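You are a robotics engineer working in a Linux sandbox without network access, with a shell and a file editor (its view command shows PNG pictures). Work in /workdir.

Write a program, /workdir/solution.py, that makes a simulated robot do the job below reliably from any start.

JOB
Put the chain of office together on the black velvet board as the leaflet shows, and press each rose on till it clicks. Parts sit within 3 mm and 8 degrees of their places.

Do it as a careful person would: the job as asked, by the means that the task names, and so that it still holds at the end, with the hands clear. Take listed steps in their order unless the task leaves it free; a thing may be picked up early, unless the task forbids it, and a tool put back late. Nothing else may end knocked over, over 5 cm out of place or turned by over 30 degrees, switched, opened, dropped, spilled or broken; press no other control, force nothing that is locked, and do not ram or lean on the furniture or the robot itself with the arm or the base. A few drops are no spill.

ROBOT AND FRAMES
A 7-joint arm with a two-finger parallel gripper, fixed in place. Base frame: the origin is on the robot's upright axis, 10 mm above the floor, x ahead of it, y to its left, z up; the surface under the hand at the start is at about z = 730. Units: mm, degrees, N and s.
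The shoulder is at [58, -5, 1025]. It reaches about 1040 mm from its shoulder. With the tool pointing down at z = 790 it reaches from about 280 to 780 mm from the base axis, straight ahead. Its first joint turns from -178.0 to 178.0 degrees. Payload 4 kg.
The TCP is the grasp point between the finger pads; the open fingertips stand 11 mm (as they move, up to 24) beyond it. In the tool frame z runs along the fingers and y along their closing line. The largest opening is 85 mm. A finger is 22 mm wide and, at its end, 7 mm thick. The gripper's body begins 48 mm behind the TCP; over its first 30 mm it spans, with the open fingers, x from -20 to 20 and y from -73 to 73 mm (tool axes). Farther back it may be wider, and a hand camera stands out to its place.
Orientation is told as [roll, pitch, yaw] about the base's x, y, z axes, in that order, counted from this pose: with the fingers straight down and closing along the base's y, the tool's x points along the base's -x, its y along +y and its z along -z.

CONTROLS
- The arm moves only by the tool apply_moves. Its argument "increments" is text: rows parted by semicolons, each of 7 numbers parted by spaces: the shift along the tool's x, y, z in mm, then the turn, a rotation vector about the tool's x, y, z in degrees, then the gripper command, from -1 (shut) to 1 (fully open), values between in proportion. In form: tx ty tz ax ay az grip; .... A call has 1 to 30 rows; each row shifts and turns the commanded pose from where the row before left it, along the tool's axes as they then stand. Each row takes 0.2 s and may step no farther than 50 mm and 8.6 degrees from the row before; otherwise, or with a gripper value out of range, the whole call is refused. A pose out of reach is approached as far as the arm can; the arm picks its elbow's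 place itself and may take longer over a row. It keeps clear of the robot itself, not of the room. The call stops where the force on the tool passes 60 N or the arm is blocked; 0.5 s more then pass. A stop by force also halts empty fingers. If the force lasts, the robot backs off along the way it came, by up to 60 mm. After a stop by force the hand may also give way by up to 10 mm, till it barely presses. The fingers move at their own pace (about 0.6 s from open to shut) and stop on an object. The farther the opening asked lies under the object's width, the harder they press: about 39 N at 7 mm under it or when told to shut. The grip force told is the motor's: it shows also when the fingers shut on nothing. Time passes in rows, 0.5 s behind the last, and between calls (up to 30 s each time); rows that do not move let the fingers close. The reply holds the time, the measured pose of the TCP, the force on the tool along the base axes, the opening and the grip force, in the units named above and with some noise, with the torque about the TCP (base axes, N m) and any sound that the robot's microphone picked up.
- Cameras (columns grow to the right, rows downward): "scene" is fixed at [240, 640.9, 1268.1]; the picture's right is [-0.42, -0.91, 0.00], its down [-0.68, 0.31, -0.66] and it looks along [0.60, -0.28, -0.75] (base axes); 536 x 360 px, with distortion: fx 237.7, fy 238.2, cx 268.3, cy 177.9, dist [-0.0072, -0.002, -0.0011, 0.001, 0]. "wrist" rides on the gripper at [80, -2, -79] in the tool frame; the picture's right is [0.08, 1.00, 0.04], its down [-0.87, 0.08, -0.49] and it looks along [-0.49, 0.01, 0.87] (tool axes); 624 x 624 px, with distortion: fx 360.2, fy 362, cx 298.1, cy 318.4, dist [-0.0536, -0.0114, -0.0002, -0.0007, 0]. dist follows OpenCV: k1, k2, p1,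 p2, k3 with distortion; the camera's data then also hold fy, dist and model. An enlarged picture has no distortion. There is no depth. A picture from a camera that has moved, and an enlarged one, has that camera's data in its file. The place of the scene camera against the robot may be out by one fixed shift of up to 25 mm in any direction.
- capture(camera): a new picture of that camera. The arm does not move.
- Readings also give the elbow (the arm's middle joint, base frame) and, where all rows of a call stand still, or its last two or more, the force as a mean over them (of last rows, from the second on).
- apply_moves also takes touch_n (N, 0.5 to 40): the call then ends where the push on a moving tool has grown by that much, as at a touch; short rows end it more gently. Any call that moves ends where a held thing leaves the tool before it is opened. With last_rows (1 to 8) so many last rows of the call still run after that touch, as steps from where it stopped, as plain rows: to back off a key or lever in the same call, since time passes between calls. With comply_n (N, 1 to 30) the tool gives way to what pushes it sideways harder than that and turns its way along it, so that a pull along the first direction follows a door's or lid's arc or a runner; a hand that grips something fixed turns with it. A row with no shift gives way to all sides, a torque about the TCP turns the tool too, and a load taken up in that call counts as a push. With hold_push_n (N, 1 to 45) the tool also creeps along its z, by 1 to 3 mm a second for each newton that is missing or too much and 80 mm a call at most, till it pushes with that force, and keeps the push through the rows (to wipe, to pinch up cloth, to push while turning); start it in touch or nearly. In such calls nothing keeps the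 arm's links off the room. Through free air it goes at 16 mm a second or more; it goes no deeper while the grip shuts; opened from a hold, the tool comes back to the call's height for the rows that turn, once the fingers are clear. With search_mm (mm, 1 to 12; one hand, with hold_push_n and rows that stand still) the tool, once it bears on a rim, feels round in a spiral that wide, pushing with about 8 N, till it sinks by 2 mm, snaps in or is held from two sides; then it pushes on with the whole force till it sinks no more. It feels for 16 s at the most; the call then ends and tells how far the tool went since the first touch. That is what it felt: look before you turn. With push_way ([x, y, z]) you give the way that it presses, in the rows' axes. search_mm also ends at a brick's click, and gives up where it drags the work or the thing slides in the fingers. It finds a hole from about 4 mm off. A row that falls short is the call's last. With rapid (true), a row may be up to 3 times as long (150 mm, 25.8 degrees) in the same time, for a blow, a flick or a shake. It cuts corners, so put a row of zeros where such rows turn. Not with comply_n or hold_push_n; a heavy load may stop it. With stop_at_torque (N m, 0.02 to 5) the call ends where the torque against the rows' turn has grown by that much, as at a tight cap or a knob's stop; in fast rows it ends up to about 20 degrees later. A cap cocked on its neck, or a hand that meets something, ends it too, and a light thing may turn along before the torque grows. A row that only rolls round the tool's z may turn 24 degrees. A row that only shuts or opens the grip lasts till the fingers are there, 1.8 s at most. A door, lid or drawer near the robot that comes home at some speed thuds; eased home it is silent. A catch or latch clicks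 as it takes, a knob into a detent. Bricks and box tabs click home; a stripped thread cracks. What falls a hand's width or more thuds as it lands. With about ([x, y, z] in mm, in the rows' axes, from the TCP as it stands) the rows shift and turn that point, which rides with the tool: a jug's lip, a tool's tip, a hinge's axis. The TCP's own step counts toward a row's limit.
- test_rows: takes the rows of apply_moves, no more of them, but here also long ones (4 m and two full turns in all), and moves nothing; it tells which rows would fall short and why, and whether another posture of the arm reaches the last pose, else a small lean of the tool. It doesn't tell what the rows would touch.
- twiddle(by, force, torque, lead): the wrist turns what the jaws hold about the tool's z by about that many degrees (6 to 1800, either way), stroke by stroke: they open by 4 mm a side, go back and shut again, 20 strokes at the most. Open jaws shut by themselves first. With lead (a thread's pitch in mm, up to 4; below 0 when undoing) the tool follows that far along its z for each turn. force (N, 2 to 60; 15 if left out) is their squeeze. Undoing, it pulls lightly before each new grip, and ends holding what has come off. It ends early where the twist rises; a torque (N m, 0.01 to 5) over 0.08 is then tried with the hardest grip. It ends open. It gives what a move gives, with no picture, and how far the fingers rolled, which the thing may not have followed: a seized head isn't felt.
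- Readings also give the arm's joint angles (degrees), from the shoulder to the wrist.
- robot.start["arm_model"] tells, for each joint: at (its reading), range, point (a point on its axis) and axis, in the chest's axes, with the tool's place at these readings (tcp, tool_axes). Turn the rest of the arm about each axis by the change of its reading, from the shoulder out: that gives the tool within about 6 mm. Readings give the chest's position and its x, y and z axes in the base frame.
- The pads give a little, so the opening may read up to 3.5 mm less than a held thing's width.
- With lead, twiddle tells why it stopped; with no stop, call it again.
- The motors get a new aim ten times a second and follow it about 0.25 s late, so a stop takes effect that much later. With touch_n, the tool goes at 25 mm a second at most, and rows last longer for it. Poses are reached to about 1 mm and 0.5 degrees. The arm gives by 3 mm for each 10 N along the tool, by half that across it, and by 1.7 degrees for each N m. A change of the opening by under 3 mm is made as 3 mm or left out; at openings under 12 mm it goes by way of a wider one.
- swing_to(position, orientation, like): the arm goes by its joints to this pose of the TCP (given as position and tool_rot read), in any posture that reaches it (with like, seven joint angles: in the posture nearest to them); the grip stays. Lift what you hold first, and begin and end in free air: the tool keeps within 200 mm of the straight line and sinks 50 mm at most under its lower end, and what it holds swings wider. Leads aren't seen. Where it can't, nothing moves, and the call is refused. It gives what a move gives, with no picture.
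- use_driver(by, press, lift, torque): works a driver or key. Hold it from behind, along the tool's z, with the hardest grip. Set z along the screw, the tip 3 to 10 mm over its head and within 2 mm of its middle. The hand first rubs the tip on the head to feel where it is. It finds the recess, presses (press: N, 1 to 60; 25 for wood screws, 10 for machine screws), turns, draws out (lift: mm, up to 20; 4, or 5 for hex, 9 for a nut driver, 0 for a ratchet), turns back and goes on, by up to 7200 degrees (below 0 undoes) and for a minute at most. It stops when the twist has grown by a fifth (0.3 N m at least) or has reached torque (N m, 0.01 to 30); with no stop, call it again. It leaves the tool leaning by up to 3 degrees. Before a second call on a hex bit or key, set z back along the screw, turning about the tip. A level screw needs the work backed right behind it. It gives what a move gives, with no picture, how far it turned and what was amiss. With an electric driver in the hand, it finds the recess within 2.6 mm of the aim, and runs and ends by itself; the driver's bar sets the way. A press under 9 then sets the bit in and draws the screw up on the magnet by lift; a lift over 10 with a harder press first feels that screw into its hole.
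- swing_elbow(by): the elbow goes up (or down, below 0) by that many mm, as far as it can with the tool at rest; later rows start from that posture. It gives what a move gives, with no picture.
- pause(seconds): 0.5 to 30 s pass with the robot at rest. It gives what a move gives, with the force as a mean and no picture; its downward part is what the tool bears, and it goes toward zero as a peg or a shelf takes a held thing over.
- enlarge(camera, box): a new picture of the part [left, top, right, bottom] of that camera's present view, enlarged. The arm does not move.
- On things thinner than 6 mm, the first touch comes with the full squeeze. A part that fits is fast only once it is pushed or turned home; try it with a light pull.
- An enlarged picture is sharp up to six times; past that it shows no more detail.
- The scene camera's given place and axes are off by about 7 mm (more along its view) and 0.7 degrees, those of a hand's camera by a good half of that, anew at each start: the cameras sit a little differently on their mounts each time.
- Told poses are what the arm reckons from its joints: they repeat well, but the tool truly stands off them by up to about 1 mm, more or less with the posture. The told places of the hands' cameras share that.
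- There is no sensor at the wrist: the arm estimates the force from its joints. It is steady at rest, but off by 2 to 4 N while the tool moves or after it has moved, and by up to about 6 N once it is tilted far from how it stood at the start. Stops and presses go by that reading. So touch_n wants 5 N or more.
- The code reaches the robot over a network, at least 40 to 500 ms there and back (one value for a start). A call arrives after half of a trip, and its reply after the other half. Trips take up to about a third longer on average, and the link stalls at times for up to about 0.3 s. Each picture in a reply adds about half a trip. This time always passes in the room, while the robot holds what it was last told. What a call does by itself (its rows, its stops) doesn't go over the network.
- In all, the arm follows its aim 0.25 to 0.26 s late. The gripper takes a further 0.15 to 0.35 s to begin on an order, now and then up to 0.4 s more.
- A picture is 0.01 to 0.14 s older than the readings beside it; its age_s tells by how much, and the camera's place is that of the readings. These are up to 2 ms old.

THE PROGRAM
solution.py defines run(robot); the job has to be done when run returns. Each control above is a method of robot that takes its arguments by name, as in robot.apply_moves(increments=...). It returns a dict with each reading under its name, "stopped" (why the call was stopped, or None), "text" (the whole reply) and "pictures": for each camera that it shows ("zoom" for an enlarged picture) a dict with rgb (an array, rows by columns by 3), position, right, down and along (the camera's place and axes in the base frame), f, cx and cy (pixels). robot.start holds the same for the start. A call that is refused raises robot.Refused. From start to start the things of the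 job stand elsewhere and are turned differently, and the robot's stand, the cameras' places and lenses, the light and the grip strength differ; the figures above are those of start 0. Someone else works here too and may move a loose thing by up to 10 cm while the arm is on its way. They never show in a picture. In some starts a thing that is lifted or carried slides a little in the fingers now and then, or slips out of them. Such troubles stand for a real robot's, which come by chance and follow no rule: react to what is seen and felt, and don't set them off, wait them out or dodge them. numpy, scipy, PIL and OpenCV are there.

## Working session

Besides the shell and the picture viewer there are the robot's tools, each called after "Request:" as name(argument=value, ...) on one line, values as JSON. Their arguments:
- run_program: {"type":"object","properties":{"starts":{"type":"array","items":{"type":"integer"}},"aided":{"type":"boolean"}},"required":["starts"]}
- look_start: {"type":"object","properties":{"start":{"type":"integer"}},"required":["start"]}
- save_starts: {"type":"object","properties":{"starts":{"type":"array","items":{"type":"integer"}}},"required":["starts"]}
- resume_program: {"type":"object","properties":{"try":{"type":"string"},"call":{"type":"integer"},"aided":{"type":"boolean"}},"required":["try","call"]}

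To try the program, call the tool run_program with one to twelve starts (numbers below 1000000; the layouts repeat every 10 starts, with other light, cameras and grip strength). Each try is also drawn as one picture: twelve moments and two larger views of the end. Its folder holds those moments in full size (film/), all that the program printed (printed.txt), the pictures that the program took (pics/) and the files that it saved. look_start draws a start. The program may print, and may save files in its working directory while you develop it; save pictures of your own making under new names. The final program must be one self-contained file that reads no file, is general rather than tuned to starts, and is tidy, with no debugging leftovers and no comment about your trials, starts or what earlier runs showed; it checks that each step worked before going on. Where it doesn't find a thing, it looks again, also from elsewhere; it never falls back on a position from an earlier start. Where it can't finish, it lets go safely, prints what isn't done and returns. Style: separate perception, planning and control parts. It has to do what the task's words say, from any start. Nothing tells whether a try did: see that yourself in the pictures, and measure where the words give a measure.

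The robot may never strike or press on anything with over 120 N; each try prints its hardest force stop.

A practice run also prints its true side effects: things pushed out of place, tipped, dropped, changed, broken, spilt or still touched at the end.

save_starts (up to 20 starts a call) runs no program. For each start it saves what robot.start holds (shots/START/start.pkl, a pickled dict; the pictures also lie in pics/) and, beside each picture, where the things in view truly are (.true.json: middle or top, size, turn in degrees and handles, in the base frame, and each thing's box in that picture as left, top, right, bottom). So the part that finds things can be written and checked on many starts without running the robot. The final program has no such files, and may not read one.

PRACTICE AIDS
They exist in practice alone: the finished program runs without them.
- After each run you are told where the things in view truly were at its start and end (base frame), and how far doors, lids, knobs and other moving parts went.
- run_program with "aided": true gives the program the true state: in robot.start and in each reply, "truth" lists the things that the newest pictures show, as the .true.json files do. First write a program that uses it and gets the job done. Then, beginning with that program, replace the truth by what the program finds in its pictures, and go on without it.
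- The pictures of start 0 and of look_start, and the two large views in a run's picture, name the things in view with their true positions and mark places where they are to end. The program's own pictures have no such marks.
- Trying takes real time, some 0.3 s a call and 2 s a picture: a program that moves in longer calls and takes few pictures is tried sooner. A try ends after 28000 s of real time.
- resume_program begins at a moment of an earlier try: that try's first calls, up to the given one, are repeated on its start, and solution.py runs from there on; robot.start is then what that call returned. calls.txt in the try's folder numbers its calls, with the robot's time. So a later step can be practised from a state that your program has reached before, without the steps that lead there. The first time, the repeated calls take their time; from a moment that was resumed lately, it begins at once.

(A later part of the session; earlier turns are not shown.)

```bash
cd /workdir && for s in 23 25 22; do echo "== $s"; n=$(grep -n heard runs/011_start$s/log.txt | sed -n 5p | cut -d: -f1); tail -n +$n runs/011_start$s/log.txt | grep -e enlarge -e locate | head -16 | sed 's/ enlarge.*//; s/  */ /g' | cut -c1-120; done
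```

```text
== 23
#322
 locate rose s=0.96 [644.78 27.29 765.61] yaw=-29.4 d= [-0. -0.02 -0.08 0.11 -0.06 -0.14]
#324
 locate rose s=0.94 [550.92 232.6 766.11] yaw=-100.8 d= [ 0.87 -0.62 0.41 -0.82 0.15 0.54]
 locate rose s=0.92 [584.65 81.08 766.46] yaw=-54.3 d= [ 0.1 0.86 0.77 0.47 0.84 -0.97]
 locate rose s=0.21 [551.64 149.72 771.07] yaw=-94.1 d= [ 0.6 -3.33 5.38 -2.64 1.89 -16.81]
#326
 locate rose s=0.97 [721.56 3.63 765.98] yaw=-5.5 d= [ 0.24 0.15 0.28 -0.04 0.45 -0.18]
 locate rose s=0.26 [647.27 25.61 768.01] yaw=-48.1 d= [ 2.48 -1.71 2.32 -7.68 8.81 -18.54]
#328
 locate rose s=0.25 [552.86 150.06 770.4 ] yaw=-57.9 d= [ 1.82 -3. 4.71 10.45 -7.41 18.63]
#330
 locate rose s=0.20 [647.6 26.46 770.62] yaw=-43.8 d= [ 2.82 -0.86 4.93 9.82 1.8 -14.93]
#332
 locate rose s=0.28 [552.28 151.34 773.16] yaw=-81.0 d= [ 1.24 -1.72 7.47 -2.32 -10.88 -3.3 ]
#334
== 25
#366
 locate rose s=0.92 [601.59 109.07 767.42] yaw=-68.6 d= [ 0.22 -0.43 -0.38 0.08 -0.05 -0.49]
#368
 locate rose s=0.96 [662.09 355.76 767.79] yaw=-140.0 d= [-1.06 -0.27 -0.01 -0.64 0.42 0.12]
 locate rose s=0.42 [608.27 282.63 783.77] yaw=-119.3 d= [ 0.56 -2.63 15.97 -7.28 -17.13 -3.42]
 locate rose s=0.94 [584.96 198.55 768.14] yaw=-91.7 d= [-0.9 0.5 0.34 0.35 0.16 0.38]
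#370
 locate rose s=0.22 [602.19 107.26 771.57] yaw=-82.9 d= [ 0.83 -2.24 3.77 7.36 4.81 -14.64]
 locate rose s=0.98 [651.16 34.99 767.81] yaw=-43.9 d= [-0.39 0.08 -0. 0.36 0.19 0.21]
#372
 locate rose s=0.22 [606.65 281.7 770.78] yaw=-100.7 d= [-1.06 -3.56 2.97 0.61 -8.97 15.05]
#374
 locate rose s=0.21 [603.47 106.79 774.06] yaw=-80.4 d= [ 2.11 -2.71 6.25 5.07 -8.69 -12.55]
#376
 locate rose s=0.26 [606.81 282.2 774.82] yaw=-121.8 d= [-0.9 -3.05 7.01 -7.34 -7.83 -5.45]
#378
== 22
#339
 locate rose s=0.93 [397.31 409.1 773.67] yaw=-27.3 d= [ 0.76 -0.19 -0.22 0.08 0.19 0.26]
#341
 locate rose s=0.73 [296.93 534.73 775.21] yaw=-75.8 d= [ 0.11 -0. 1.33 -3.88 -0.96 -0.27]
 locate rose s=0.67 [332.94 461.72 775.01] yaw=-52.8 d= [-0.41 0.31 1.13 0.62 0.62 -1.25]
 locate rose s=0.68 [292.88 616.07 774.92] yaw=-98.7 d= [-0.39 -0.51 1.04 -1.12 0.28 0.81]
#343
 locate rose s=0.68 [397.85 408.95 774.53] yaw=-27.2 d= [ 1.3 -0.33 0.65 -0.91 -4. 0.32]
 locate rose s=0.72 [475.63 387.3 774.28] yaw=-3.9 d= [ 0.14 -0.08 0.39 0.04 0.91 -0.37]
#345
 locate rose s=0.79 [296.77 535.35 774.05] yaw=-75.9 d= [-0.05 0.62 0.16 -0.21 1.12 -0.38]
#347
 locate rose s=0.21 [395.92 410.47 781.09] yaw=-47.4 d= [ -0.63 1.19 7.21 4.99 -1.06 -19.92]
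#349
 locate rose s=0.23 [399.06 409.57 784.53] yaw=-33.7 d= [ 2.51 0.28 10.64 13.23 -4.49 -6.54]
#351
```

```bash
cd /workdir && wc -l src/*.py dev/*.py && cat build.sh && cat src/a_base.py src/b_shapes.py
```

```text
    98 src/a_base.py
   222 src/b_shapes.py
   298 src/c_vision.py
   195 src/d_mapping.py
   298 src/e_planning.py
   520 src/f_control.py
    64 dev/base.py
    29 dev/common.py
    90 dev/debug.py
    78 dev/dims.py
    11 dev/dims2.py
    19 dev/fits.py
    17 dev/lay.py
    32 dev/m1.py
    18 dev/meas.py
    12 dev/mont.py
    18 dev/ortho0.py
  1631 dev/sol.py
    16 dev/t1.py
    17 dev/t2.py
    22 dev/t3.py
    26 dev/t4.py
     8 dev/t5.py
    11 dev/t6.py
    12 dev/t7.py
  3762 total
#!/bin/sh
# build.sh [final]
cd /workdir; cat src/[a-z]_*.py > solution.py
[ "$1" = final ] || cat dev/debug.py >> solution.py
python -c "import ast;ast.parse(open('/workdir/solution.py').read())" && wc -l solution.py
"""Put the chain of office together on the velvet board, as its leaflet shows.

The pendant plate and four back plates go into the board's nests, four links
over the plates' pegs, and then the red and the white roses onto the posts.

The file has five parts: geometry, the things' shapes, perception, planning and
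control. Units are mm, degrees and N. A pose is a 4 x 4 matrix in the base frame.
"""
import contextlib
import functools
import itertools
from dataclasses import dataclass, replace

import cv2
import numpy as np
from scipy import fft, ndimage
from scipy.optimize import least_squares
from scipy.spatial.transform import Rotation

# =============================================================================
# Geometry
# =============================================================================

FINGERS_DOWN = np.diag([-1.0, 1.0, -1.0, 1.0])


def frame(position=(0, 0, 0), yaw=0.0, pitch=0.0, roll=0.0):
    pose = np.eye(4)
    pose[:3, :3] = Rotation.from_euler("xyz", [roll, pitch, yaw], degrees=True).as_matrix()
    pose[:3, 3] = position
    return pose


def hand_frame(position, heading, lean=0.0):
    """Tool pose with the camera's side toward heading and the fingers leaning that way."""
    return frame(position, heading + 180, lean) @ FINGERS_DOWN


def inverse(pose):
    return np.linalg.inv(pose)


def apply(pose, points):
    return np.asarray(points, float) @ pose[:3, :3].T + pose[:3, 3]


def nudged(pose, step):
    """The pose shifted by step[:3] and turned about its origin by step[3:] (base axes)."""
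    moved = pose.copy()
    moved[:3, :3] = Rotation.from_rotvec(step[3:], degrees=True).as_matrix() @ pose[:3, :3]
    moved[:3, 3] += step[:3]
    return moved


def step_between(start, end):
    """The step for which nudged(start, step) is end."""
    turn = Rotation.from_matrix(end[:3, :3] @ start[:3, :3].T).as_rotvec(degrees=True)
    return np.concatenate([end[:3, 3] - start[:3, 3], turn])


def raised(pose, height):
    moved = pose.copy()
    moved[2, 3] += height
    return moved


def yaw_of(pose):
    return np.degrees(np.arctan2(pose[1, 0], pose[0, 0]))


def tilt_of(pose):
    return np.degrees(np.arccos(np.clip(pose[2, 2], -1, 1)))


def levelled(pose):
    return frame(pose[:3, 3], yaw_of(pose))


def gap(first, second):
    """Level distance between two poses."""
    return np.linalg.norm(first[:2, 3] - second[:2, 3])


def wrapped(angle, period=360):
    return (angle + period / 2) % period - period / 2


def direction(angle):
    return np.array([np.cos(np.radians(angle)), np.sin(np.radians(angle)), 0.0])


def plane_grid(half_x, half_y, cell):
    """Points (rows, columns, 3) of the plane z = 0, with the origin at the middle one."""
    nx, ny = int(np.ceil(half_x / cell)), int(np.ceil(half_y / cell))
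    x, y = np.meshgrid(np.arange(-nx, nx + 1) * cell, np.arange(-ny, ny + 1) * cell)
    return np.stack([x, y, np.zeros_like(x)], -1)


# =============================================================================
# Shapes: the things at their nominal size; the true scale is measured at the start
# =============================================================================
#
# A shape's edges are rows of: point (3), tangent (3), the way the edge faces (3)
# and a flag for outline points, which have the brighter side on their left.

PLATE_HALF, PLATE_CORNER, PLATE_TOP, PLATE_BEVEL = (26.44, 20.57), 8.82, 7.85, 0.98
PEG_X, PEG_TOP, POST_TOP = 15.64, 12.15, 19.45
EYE_X, EYE_TOP, BOSS_TOP = 25.28, 4.4, 11.8
ROSE_RADIUS, ROSE_RIM, ROSE_TOP, ROSE_SEAT = 22.0, 7.9, 14.1, 12.65
STAR_Y = -66.64
ARC_RADIUS, ARC_STEP, NEST_TOP = 195.5, 24.0, 2.7
BOARD_HALF, BOARD_FRONT, BOARD_BACK = 191.3, -112.7, 103.2
BOARD_FRAME, BOARD_THICKNESS = 5.0, 11.8


def line_edges(start, end, count, facing=(0, 1), outline=False):
    """Points along a level edge; facing is (to its right, up)."""
    start, end = np.array(start, float), np.array(end, float)
    tangent = (end - start) / np.linalg.norm(end - start)
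    face = np.array([tangent[1] * facing[0], -tangent[0] * facing[0], facing[1]])
    points = start + np.linspace(0.08, 0.92, count)[:, None] * (end - start)
    rest = np.concatenate([tangent, face / np.linalg.norm(face), [outline]])
    return np.hstack([points, np.tile(rest, (count, 1))])


def polygon_edges(corners, z, spacing, sides=None, **kind):
    edges = []
    for i in sides or range(len(corners)):
        a, b = np.array(corners[i]), np.array(corners[(i + 1) % len(corners)])
        count = max(2, round(np.linalg.norm(b - a) / spacing))
        edges.append(line_edges([*a, z], [*b, z], count, **kind))
    return np.vstack(edges)


def circle_edges(centre, radius, count, span=180, facing=(0, 1), outline=False, hole=False):
    """Points of a level circle within span degrees of +x; facing is (outward, up)."""
    angle = np.radians(span * ((np.arange(count) + 0.5) * 2 / count - 1))
    out = np.stack([np.cos(angle), np.sin(angle), np.zeros(count)], 1)
    tangent = np.cross([0, 0, -1 if hole else 1], out)
    face = (out * facing[0] + [0, 0, facing[1]]) / np.hypot(*facing)
    return np.hstack([centre + radius * out, tangent, face, np.full((count, 1), outline)])


def placed_edges(pose, edges):
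    turn = pose[:3, :3].T
    return np.hstack([apply(pose, edges[:, :3]), edges[:, 3:6] @ turn, edges[:, 6:9] @ turn,
                      edges[:, 9:]])


def octagon(grown=0.0):
    """The plate's corners, anticlockwise, with its sides moved out by grown."""
    a, b = np.add(PLATE_HALF, grown)
    c = PLATE_CORNER + grown * (2 - np.sqrt(2))
    return [(a - c, -b), (a, c - b), (a, b - c), (a - c, b),
            (c - a, b), (-a, b - c), (-a, c - b), (c - a, -b)]


def plate_edges():
    return np.vstack([
        polygon_edges(octagon(), PLATE_TOP - PLATE_BEVEL, 2, facing=(1, 1), outline=True),
        polygon_edges(octagon(-PLATE_BEVEL), PLATE_TOP, 2),
        circle_edges((0, 0, POST_TOP), 1.97, 20),
        circle_edges((PEG_X, 0, PEG_TOP), 1.48, 10),
        circle_edges((-PEG_X, 0, PEG_TOP), 1.48, 10)])


def pendant_edges():
    star = [(0, STAR_Y) + (22.3 if i % 2 else 29.95) * direction(15 * i)[:2] for i in range(24)]
    return np.vstack([
        plate_edges(),
        polygon_edges(star, 5.1, 3, [i for i in range(24) if i not in (5, 6)], outline=True),
        circle_edges((0, STAR_Y, 9.3), 8.84, 24, outline=True)])


def link_edges():
    half = np.vstack([
        circle_edges((EYE_X, 0, EYE_TOP), 6.64, 30, span=145, outline=True),
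        circle_edges((EYE_X, 0, EYE_TOP), 2.9, 14, hole=True),
        line_edges((11, -2.9, 4.15), (18, -2.9, 4.15), 5, outline=True),
        line_edges((18, 2.9, 4.15), (11, 2.9, 4.15), 5, outline=True)])
    return np.vstack([half, placed_edges(frame(yaw=180), half),
                      circle_edges((0, 0, 11.17), 5.06, 24, facing=(1, 1), outline=True,
                                   hole=True)])


def rose_edges():
    petal = circle_edges((12.21, 0, ROSE_RIM), 8.88, 14, span=80, facing=(1, 1.5))
    return np.vstack([circle_edges((0, 0, ROSE_RIM), ROSE_RADIUS, 110, outline=True)]
                     + [placed_edges(frame(yaw=72 * i), petal) for i in range(5)])


def nest_edges():
    sides = [0, 1, 2, 4, 5, 6]
    return np.vstack([
        polygon_edges(octagon(4.6), NEST_TOP, 2.5, sides, outline=True),
        polygon_edges(octagon(1.7), NEST_TOP, 2.5, sides),
        polygon_edges(octagon(0.3)[::-1], 0.75, 2.5, sides, facing=(1, 0.8), outline=True)])


def nest_frame(index, scale=1.0):
    """Pose of nest 0 (left) to 4 (right) on the board, whose origin is in the middle nest."""
    angle = (index - 2) * ARC_STEP
    return frame(scale * ARC_RADIUS * (direction(angle - 90) + (0, 1, 0)), angle)


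def link_frame(index, scale=1.0):
    """Pose of the link that joins the plates in the nests index and index + 1."""
    left = apply(nest_frame(index), (PEG_X, 0, PLATE_TOP))
    right = apply(nest_frame(index + 1), (-PEG_X, 0, PLATE_TOP))
    return frame(scale * (left + right) / 2, (index - 1.5) * ARC_STEP)


def rose_frame(index, scale=1.0):
    return raised(nest_frame(index, scale), scale * ROSE_SEAT)


def seat_edges(seat, nests):
    """Edges of the plates in these nests, in the frame of what is to sit on them."""
    return np.vstack([placed_edges(inverse(seat) @ nest_frame(i), plate_edges()) for i in nests])


def board_edges():
    label = [(54, 78.85), (54, 93), (-54, 93), (-54, 78.85)]
    velvet = [(BOARD_HALF, BOARD_BACK), (BOARD_HALF, BOARD_FRONT),
              (-BOARD_HALF, BOARD_FRONT), (-BOARD_HALF, BOARD_BACK)]
    return np.vstack([polygon_edges(label, 0.3, 3, outline=True),
                      polygon_edges(velvet, 0, 8, outline=True)])


def marked_board_edges():
    return np.vstack([board_edges()]
                     + [placed_edges(nest_frame(i), nest_edges()[::2]) for i in range(5)])


@dataclass(frozen=True)
class Grip:
    """One way to hold a thing; a rough one only serves to move it elsewhere."""
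    across: float        # direction of the closing line on the thing
    width: float
    tip_height: float    # of the fingertips over the thing's underside
    centre_y: float = 0.0
    cost: float = 0.0
    rough: bool = False


@dataclass(frozen=True, eq=False)
class Shape:
    name: str
    edges: np.ndarray
    period: float        # it looks the same when turned by this much
    body: np.ndarray     # upright cylinders (x, y, radius, height) that enclose it
    grips: tuple = ()

    @property
    def radius(self):
        return np.hypot(self.edges[:, 0], self.edges[:, 1]).max()

    def turned_like(self, pose, other):
        """Of the poses that look the same as this one, the nearest to the other."""
        turn = yaw_of(inverse(pose) @ other)
        return pose @ frame(yaw=turn - wrapped(turn, self.period))

    def scaled(self, scale):
        edges = self.edges.copy()
        edges[:, :3] *= scale
        grips = tuple(replace(g, width=g.width * scale, tip_height=g.tip_height * scale,
                              centre_y=g.centre_y * scale) for g in self.grips)
        return Shape(self.name, edges, self.period, np.array(self.body) * scale, grips)


def make_shapes(scale):
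    plate_body = [(0, 0, 3, POST_TOP), (-PEG_X, 0, 2.5, PEG_TOP), (PEG_X, 0, 2.5, PEG_TOP),
                  (-7.5, 0, 22.5, PLATE_TOP), (7.5, 0, 22.5, PLATE_TOP)]
    corner_grips = tuple(Grip(side * across, width, 1.5, cost=cost, rough=True)
                         for across, width, cost in ((45, 54.0, 12), (22, 57.0, 40), (68, 53.0, 40))
                         for side in (1, -1))
    boss_grips = tuple(Grip(across, 19.0, 5.4, cost=25, rough=True)
                       for across in (20, 40, 65, 115, 140, 160))
    star_grips = tuple(Grip(a, 55.0, 1.2, STAR_Y, 30, True) for a in (-60, -30, 0, 30, 60))
    shapes = [
        Shape("pendant", pendant_edges(), 360,
              plate_body + [(0, STAR_Y, 29, 10), (0, -30, 10, 5)],
              (Grip(0, 52.9, 2.6),) + corner_grips + star_grips),
        Shape("plate", plate_edges(), 180, plate_body,
              (Grip(90, 41.1, 1.5), Grip(0, 52.9, 2.6, cost=12)) + corner_grips),
        Shape("link", link_edges(), 180,
              [(0, 0, 10, BOSS_TOP), (0, 0, 14, EYE_TOP),
               (-22, 0, 10, EYE_TOP), (22, 0, 10, EYE_TOP)],
              (Grip(90, 16.0, 5.0), Grip(0, 16.0, 5.4, cost=10, rough=True)) + boss_grips),
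        Shape("rose", rose_edges(), 72, [(0, 0, ROSE_RADIUS, ROSE_TOP)],
              tuple(Grip(18 + 36 * i, 42.0, 1.5) for i in range(5))),
        Shape("nest", nest_edges(), 180, []),
        Shape("pegs", seat_edges(link_frame(0), (0, 1)), 360, []),
        Shape("post", seat_edges(rose_frame(0), (0,)), 180, []),
        Shape("board", board_edges(), 360, []),
        Shape("marked board", marked_board_edges(), 360, [])]
    return {shape.name: shape.scaled(scale) for shape in shapes}


def fingertip_reach(opening):
    """How far the fingertips stand beyond the TCP: they swing on 57 mm links."""
    return 24.5 - 57.15 * (1 - np.sqrt(1 - ((opening - 10) / 114.3) ** 2))


def finger_boxes(opening):
    """Boxes (low corner, high corner) round the fingers and the palm, in the tool frame."""
    inner, tip = opening / 2, fingertip_reach(opening)
    side = [((-11, inner, tip - 39), (11, inner + 7.5, tip)),
            ((-9, inner + 7, tip - 39), (9, inner + 15, tip - 17)),
            ((-20, inner, -48), (20, inner + 17, tip - 43)),
            ((-14, inner + 17, -48), (14, max(inner + 32, 46), tip - 48)),
            ((-20, 0, -95), (20, 45, -48)),
            ((-14, 45, -90), (14, 64 + opening / 9, -48))]
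    mirrored = [((lo[0], -hi[1], lo[2]), (hi[0], -lo[1], hi[2])) for lo, hi in side]
    return side + mirrored + [((-38, -43, -130), (38, 43, -55))]


CAMERA_BOXES = [((30, -25, -110), (102, 25, -58)), ((30, -47, -160), (108, 47, -110))]
WRIST_BOX = ((-45, -45, -350), (45, 45, -130))
```

```bash
cd /workdir && cat src/c_vision.py
```

```text
# =============================================================================
# Perception
# =============================================================================

# How far a fit may stray from its guess: shifts along and turns about the base's axes.
LYING = (20, 20, 0.7, 0.1, 0.1, 20)
FREE = (20, 20, 6, 8, 8, 20)
HELD = (5, 5, 1, 3, 3, 10)
UNSCALED = (20, 20, 30, 2, 2, 5)
FOUND = 0.45    # the least score of a fit that counts


def camera_frame(picture):
    pose = np.eye(4)
    pose[:3] = np.stack([picture[k] for k in ("right", "down", "along", "position")], 1)
    return pose


class View:
    """A picture, its camera, and the boxes (pose, low, high) that hide parts of it."""

    def __init__(self, picture, mount_error=np.eye(4), blinds=()):
        self.rgb = np.asarray(picture["rgb"], np.float32)
        self.told = camera_frame(picture)
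        self.pose = self.told @ mount_error
        self.focal = np.array([picture["f"], picture.get("fy", picture["f"])])
        self.centre = np.array([picture["cx"], picture["cy"]])
        self.distortion = picture.get("dist", np.zeros(5))
        self.blinds = list(blinds)
        # Gilt, enamel and the nests all have more of this than cloth or velvet.
        self.lustre = np.log(np.maximum(self.rgb @ np.float32([0.6, 0.6, -0.5]), 0) + 20)
        self.tones = cv2.GaussianBlur(20 * np.sqrt(self.rgb + 30), (0, 0), 0.8)

    @property
    def size(self):
        return np.array(self.rgb.shape[1::-1])

    def project(self, points):
        local = apply(inverse(self.pose), points)
        x, y = np.moveaxis(local[..., :2] / np.maximum(local[..., 2:], 1e-3), -1, 0)
        k1, k2, p1, p2, k3 = self.distortion
        r2 = np.minimum(x * x + y * y, 4.0)
        gain = np.maximum(1 + r2 * (k1 + r2 * (k2 + r2 * k3)), 0.75)
        bent = np.stack([x * gain + 2 * p1 * x * y + p2 * (r2 + 2 * x * x),
                         y * gain + 2 * p2 * x * y + p1 * (r2 + 2 * y * y)], -1)
        return np.clip(bent * self.focal + self.centre, -1e4, 1e4)

    def pixel_size(self, point):
        """Width of one pixel at the point."""
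        return max(apply(inverse(self.pose), point)[2], 1.0) / self.focal[0]

    def sees(self, points):
        """Which of the points lie in the picture with no blind before them."""
        pixels = self.project(points)
        seen = ((pixels > 3) & (pixels < self.size - 4)).all(-1)
        for pose, low, high in self.blinds:
            eye = apply(inverse(pose), self.pose[:3, 3])
            ray = apply(inverse(pose), points) - eye + 1e-9
            first, second = (low - eye) / ray, (high - eye) / ray
            enter = np.minimum(first, second).max(-1)
            leave = np.maximum(first, second).min(-1)
            seen &= (enter > leave) | (enter > 1) | (leave < 0)
        return seen

    def sample(self, image, points, blur=0.0):
        """The image's values at a grid of points; blur is in pixels."""
        if blur > 0.4:
            image = cv2.GaussianBlur(image, (0, 0), blur)
        return cv2.remap(image, self.project(points).astype(np.float32), None,
                         cv2.INTER_LINEAR, borderMode=cv2.BORDER_REPLICATE)


@dataclass
class Sighting:
    pose: np.ndarray
    score: float


def match_outline(view, shape, guess, reach, cell, turns, floor=None):
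    """Search the plane of guess, reach far and at the given turns, for the shape's outline.

    Gives the best sighting or, with floor, all that score more, the best first.
    """
    outline = shape.edges[shape.edges[:, 9] > 0]
    height = np.median(outline[:, 2])
    plane = guess @ frame((0, 0, height))
    half = reach + shape.radius + 8 + 2 * cell
    grid = plane_grid(half, half, cell)
    points = apply(plane, grid)
    flat = view.sample(view.lustre, points, 0.45 * cell / view.pixel_size(plane[:3, 3]))
    flat = cv2.GaussianBlur(flat, (0, 0), 0.7)
    slope = (cv2.Sobel(flat, -1, 1, 0) + 1j * cv2.Sobel(flat, -1, 0, 1)) / 8
    slope *= view.sees(points) / np.hypot(np.abs(slope), 0.05)
    size = (fft.next_fast_len(len(flat)),) * 2
    spectrum = fft.fft2(slope.astype(np.complex64), size)
    eye = apply(inverse(plane), view.pose[:3, 3])
    best, best_turn = np.full(flat.shape, -1.0), np.zeros(flat.shape)
    for turn in turns:
        edges = placed_edges(frame((0, 0, -height), turn), outline)
        spots = edges[:, :2] + (edges[:, :2] - eye[:2]) * edges[:, 2:3] / (eye[2] - edges[:, 2:3])
        columns, rows = np.round(spots / cell).astype(int).T
        pattern = np.zeros(size, np.complex64)
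        np.add.at(pattern, (rows % size[0], columns % size[1]), 1j * edges[:, 3] - edges[:, 4])
        score = fft.ifft2(spectrum * fft.fft2(pattern).conj()).real[:len(flat), :len(flat)]
        best_turn[score > best] = turn
        best = np.maximum(best, score)
    best = np.where(np.abs(grid).max(-1) <= reach, best / len(outline), -1)
    if floor is None:
        peaks = [np.unravel_index(best.argmax(), best.shape)]
    else:
        peaks = zip(*np.nonzero((best > floor) & (best == cv2.dilate(best, np.ones((9, 9))))))
    found = [Sighting(guess @ frame(grid[p], best_turn[p]), best[p]) for p in peaks]
    return sorted(found, key=lambda sighting: -sighting.score)


def find_edges(view, edges, reach):
    """Look across each edge, up to reach pixels far, for a step in the picture.

    Gives which edges are in view, which were found, their pixels and their normals.
    """
    pixels = view.project(edges[:, :3])
    along = view.project(edges[:, :3] + 0.1 * edges[:, 3:6]) - pixels
    along /= np.linalg.norm(along, axis=1, keepdims=True) + 1e-9
    normals = np.stack([along[:, 1], -along[:, 0]], 1)
    sight = view.pose[:3, 3] - edges[:, :3]
    shown = view.sees(edges[:, :3])
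    shown &= (sight * edges[:, 6:9]).sum(1) > 0.2 * np.linalg.norm(sight, axis=1)

    offsets = np.arange(-np.ceil(reach) - 1, np.ceil(reach) + 1.1, 0.5)
    probes = (pixels[:, None] + offsets[None, :, None] * normals[:, None]).astype(np.float32)
    profile = cv2.remap(view.tones, probes, None, cv2.INTER_CUBIC, borderMode=cv2.BORDER_REPLICATE)
    change = profile[:, 2:] - profile[:, :-2]
    strength = np.sqrt(change ** 2 @ np.float32([0.45, 0.45, 0.1]))
    wrong_way = (edges[:, 9:] > 0) & (change[:, 1:-1] @ np.float32([0.6, 0.6, -0.5]) < 0)
    before, here, after = strength[:, :-2], strength[:, 1:-1], strength[:, 2:]
    offsets = offsets[2:-2]
    merit = ((here >= before) & (here > after) & (here > 2.5) & ~wrong_way) * np.minimum(here, 14)
    merit = merit * np.exp(-2 * (offsets / reach) ** 2)
    pick = np.arange(len(edges)), merit.argmax(1)
    bend = np.minimum(before[pick] - 2 * here[pick] + after[pick], -1e-6)
    offset = offsets[pick[1]] + np.clip(0.25 * (before[pick] - after[pick]) / bend, -0.5, 0.5)
    return shown, shown & (merit[pick] > 0), pixels + offset[:, None] * normals, normals


def fit_edges(view, shape, guess, freedom, slack):
    """Move the shape from guess till its edges lie on the picture's, up to slack mm away.

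    The score is the share of the edges in view that were found where they belong.
    """
    pixel = view.pixel_size(guess[:3, 3])
    step, prior = np.zeros(6), np.diag(1.0 / np.square(freedom))
    for reach in np.maximum(np.geomspace(slack, 0.35, 5 + round(slack)) / pixel, 1.5):
        edges = placed_edges(nudged(guess, step), shape.edges)
        shown, found, pixels, normals = find_edges(view, edges, reach)
        if found.sum() < 12:
            return Sighting(guess, 0.0)

        def misses(trial):
            points = apply(nudged(guess, trial), shape.edges[found, :3])
            return ((view.project(points) - pixels[found]) * normals[found]).sum(1)

        miss = misses(step)
        slopes = np.stack([misses(step + 0.01 * unit) - miss for unit in np.eye(6)], 1) / 0.01
        for _ in range(4):
            weights = 40 / len(miss) / ((reach / 5) ** 2 + miss ** 2)
            step -= np.linalg.solve(slopes.T @ (weights[:, None] * slopes) + prior,
                                    slopes.T @ (weights * miss) + prior @ step)
            miss = misses(step)
    hits = (np.abs(miss) < max(0.18 / pixel, 0.7)).sum()
    return Sighting(nudged(guess, step), hits / max(shown.sum(), 0.3 * len(shown)))


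def turn_to_petals(view, shape, pose):
    """The rose's pose turned to where its petals are: its round outline doesn't tell."""
    petals = shape.edges[shape.edges[:, 9] == 0]

    def contrast(turn):
        edges = placed_edges(pose @ frame(yaw=turn), petals)
        inward = np.cross(pose[:3, 2], edges[:, 3:6])
        inner, outer = view.sample(view.tones, np.stack([edges[:, :3] + 1.2 * inward,
                                                         edges[:, :3] - 0.7 * inward]))
        return np.sqrt(np.linalg.norm(inner - outer, axis=1))[view.sees(edges[:, :3])].sum()

    return pose @ frame(yaw=max(range(-36, 36, 2), key=contrast))


def match_near(view, shape, guess, reach, spread):
    """The best match for the shape's outline within reach mm and spread degrees of guess."""
    cell = max(0.6, view.pixel_size(guess[:3, 3]))
    count = 0 if shape.name == "rose" else int(np.radians(spread) * shape.radius / cell / 1.5)
    turns = np.linspace(-spread, spread, 2 * count + 1) if count else [0]
    best = match_outline(view, shape, guess, reach, cell, turns)[0]
    if shape.name == "rose":
        best.pose = turn_to_petals(view, shape, best.pose)
    return best


def locate(view, shape, guess, reach, spread, freedom=LYING, slack=1.5):
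    """Find the shape within reach mm and spread degrees of guess, as exactly as can be."""
    near = match_near(view, shape, guess, reach, spread)
    return fit_edges(view, shape, near.pose, freedom, slack)


def rose_colour(view, shape, pose):
    ring = circle_edges((0, 0, 0.42 * shape.radius), 0.55 * shape.radius, 40)[None, :, :3]
    red, green, _ = np.median(view.sample(view.rgb, apply(pose, ring))[0], axis=0)
    return "red" if red > 2.2 * green else "white"


@dataclass(eq=False)
class Part:
    shape: Shape
    pose: np.ndarray
    colour: str = ""
    score: float = 0.0
    step: object = None     # of the leaflet, once the part is fitted

    @property
    def kind(self):
        return f"{self.colour} {self.shape.name}".strip()

    def points(self):
        return apply(self.pose, self.shape.edges[:, :3])

    def blind(self):
        corners = self.shape.edges[:, :3]
        return self.pose, corners.min(0) * (1, 1, 0), np.minimum(corners.max(0), (1e3, 1e3, 7))

    def cylinders(self):
        """Its body in the base frame, as rows of x, y, radius and top."""
        body = self.shape.body
        tops = apply(self.pose, body[:, [0, 1, 3]])
        return np.column_stack([tops[:, :2], body[:, 2], tops[:, 2]])

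    def overlaps(self, other):
        """Whether the two lie so far in each other that they can't both be there."""
        mine, theirs = self.cylinders()[:, None], other.cylinders()[None]
        distance = np.linalg.norm(mine[..., :2] - theirs[..., :2], axis=-1)
        return (distance < 0.8 * np.maximum(mine[..., 2], theirs[..., 2])).any()


def distinct(parts):
    """The parts without those that a better sighting explains."""
    kept = []
    for part in sorted(parts, key=lambda p: -p.score - 0.3 * (p.shape.name == "pendant")):
        if not any(part.overlaps(other) for other in kept):
            kept.append(part)
    return kept


def rough_matches(view, shape, plane, reach):
    """Where the shape may lie within reach of the plane's origin, the likeliest first."""
    turns = [0] if shape.name == "rose" else np.arange(0, shape.period, 240 / shape.radius)
    return match_outline(view, shape, plane, reach, 1.5, turns, 0.42)


def confirm(view, shape, guess, freedom):
    """The part that a rough match stands for, scored by its outline and by its fine edges."""
    outline = match_near(view, shape, guess, 3, 6)
    seen = fit_edges(view, shape, outline.pose, freedom, 1.5)
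    colour = rose_colour(view, shape, seen.pose) if shape.name == "rose" else ""
    return Part(shape, seen.pose, colour, (outline.score + seen.score) / 2)


def detect_parts(view, shapes, centre, reach, ground):
    """All parts that lie flat within reach of the point centre; ground gives what is under one."""
    parts = []
    for name in ("pendant", "plate", "link", "rose"):
        for rough in rough_matches(view, shapes[name], frame(centre), reach)[:10]:
            spot = rough.pose[:3, 3]
            ray = spot - view.pose[:3, 3]
            guess = frame(spot + ray * (ground(spot)[2] - spot[2]) / ray[2], yaw_of(rough.pose))
            parts.append(confirm(view, shapes[name], guess, (20, 20, 2, 0.1, 0.1, 20)))
    return [part for part in parts if part.score > 0.66]


def detect_leaning(view, shape, centre, reach):
    """Matches for a part that lies askew on other things near the point centre."""
    slants = [(0, 0)] + [(tilt, way) for tilt in (12, 24) for way in range(0, 360, 45)]
    planes = [frame(centre + (0, 0, height), way, tilt)
              for height in (4, 14) for tilt, way in slants]
    parts = [confirm(view, shape, rough.pose, FREE)
             for plane in planes for rough in rough_matches(view, shape, plane, reach)[:4]]
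    return [part for part in parts if part.score > 0.6]


def detect_board(view, height):
    """The best match for the board on a level plane, as a sighting and a scale."""
    def search(guess, reach, cell, turns, scales):
        board = make_shapes(1.0)["board"]
        return max(((match_outline(view, board.scaled(scale), guess, reach, cell, turns)[0], scale)
                    for scale in scales), key=lambda match: match[0].score)

    seen, scale = search(frame((200, 0, height)), 700, 8, range(0, 360, 4), (0.94, 1.02, 1.1, 1.18))
    return search(seen.pose, 20, 2.5, [*range(-5, 6), *range(175, 186)],
                  scale + np.linspace(-0.06, 0.06, 9))
```

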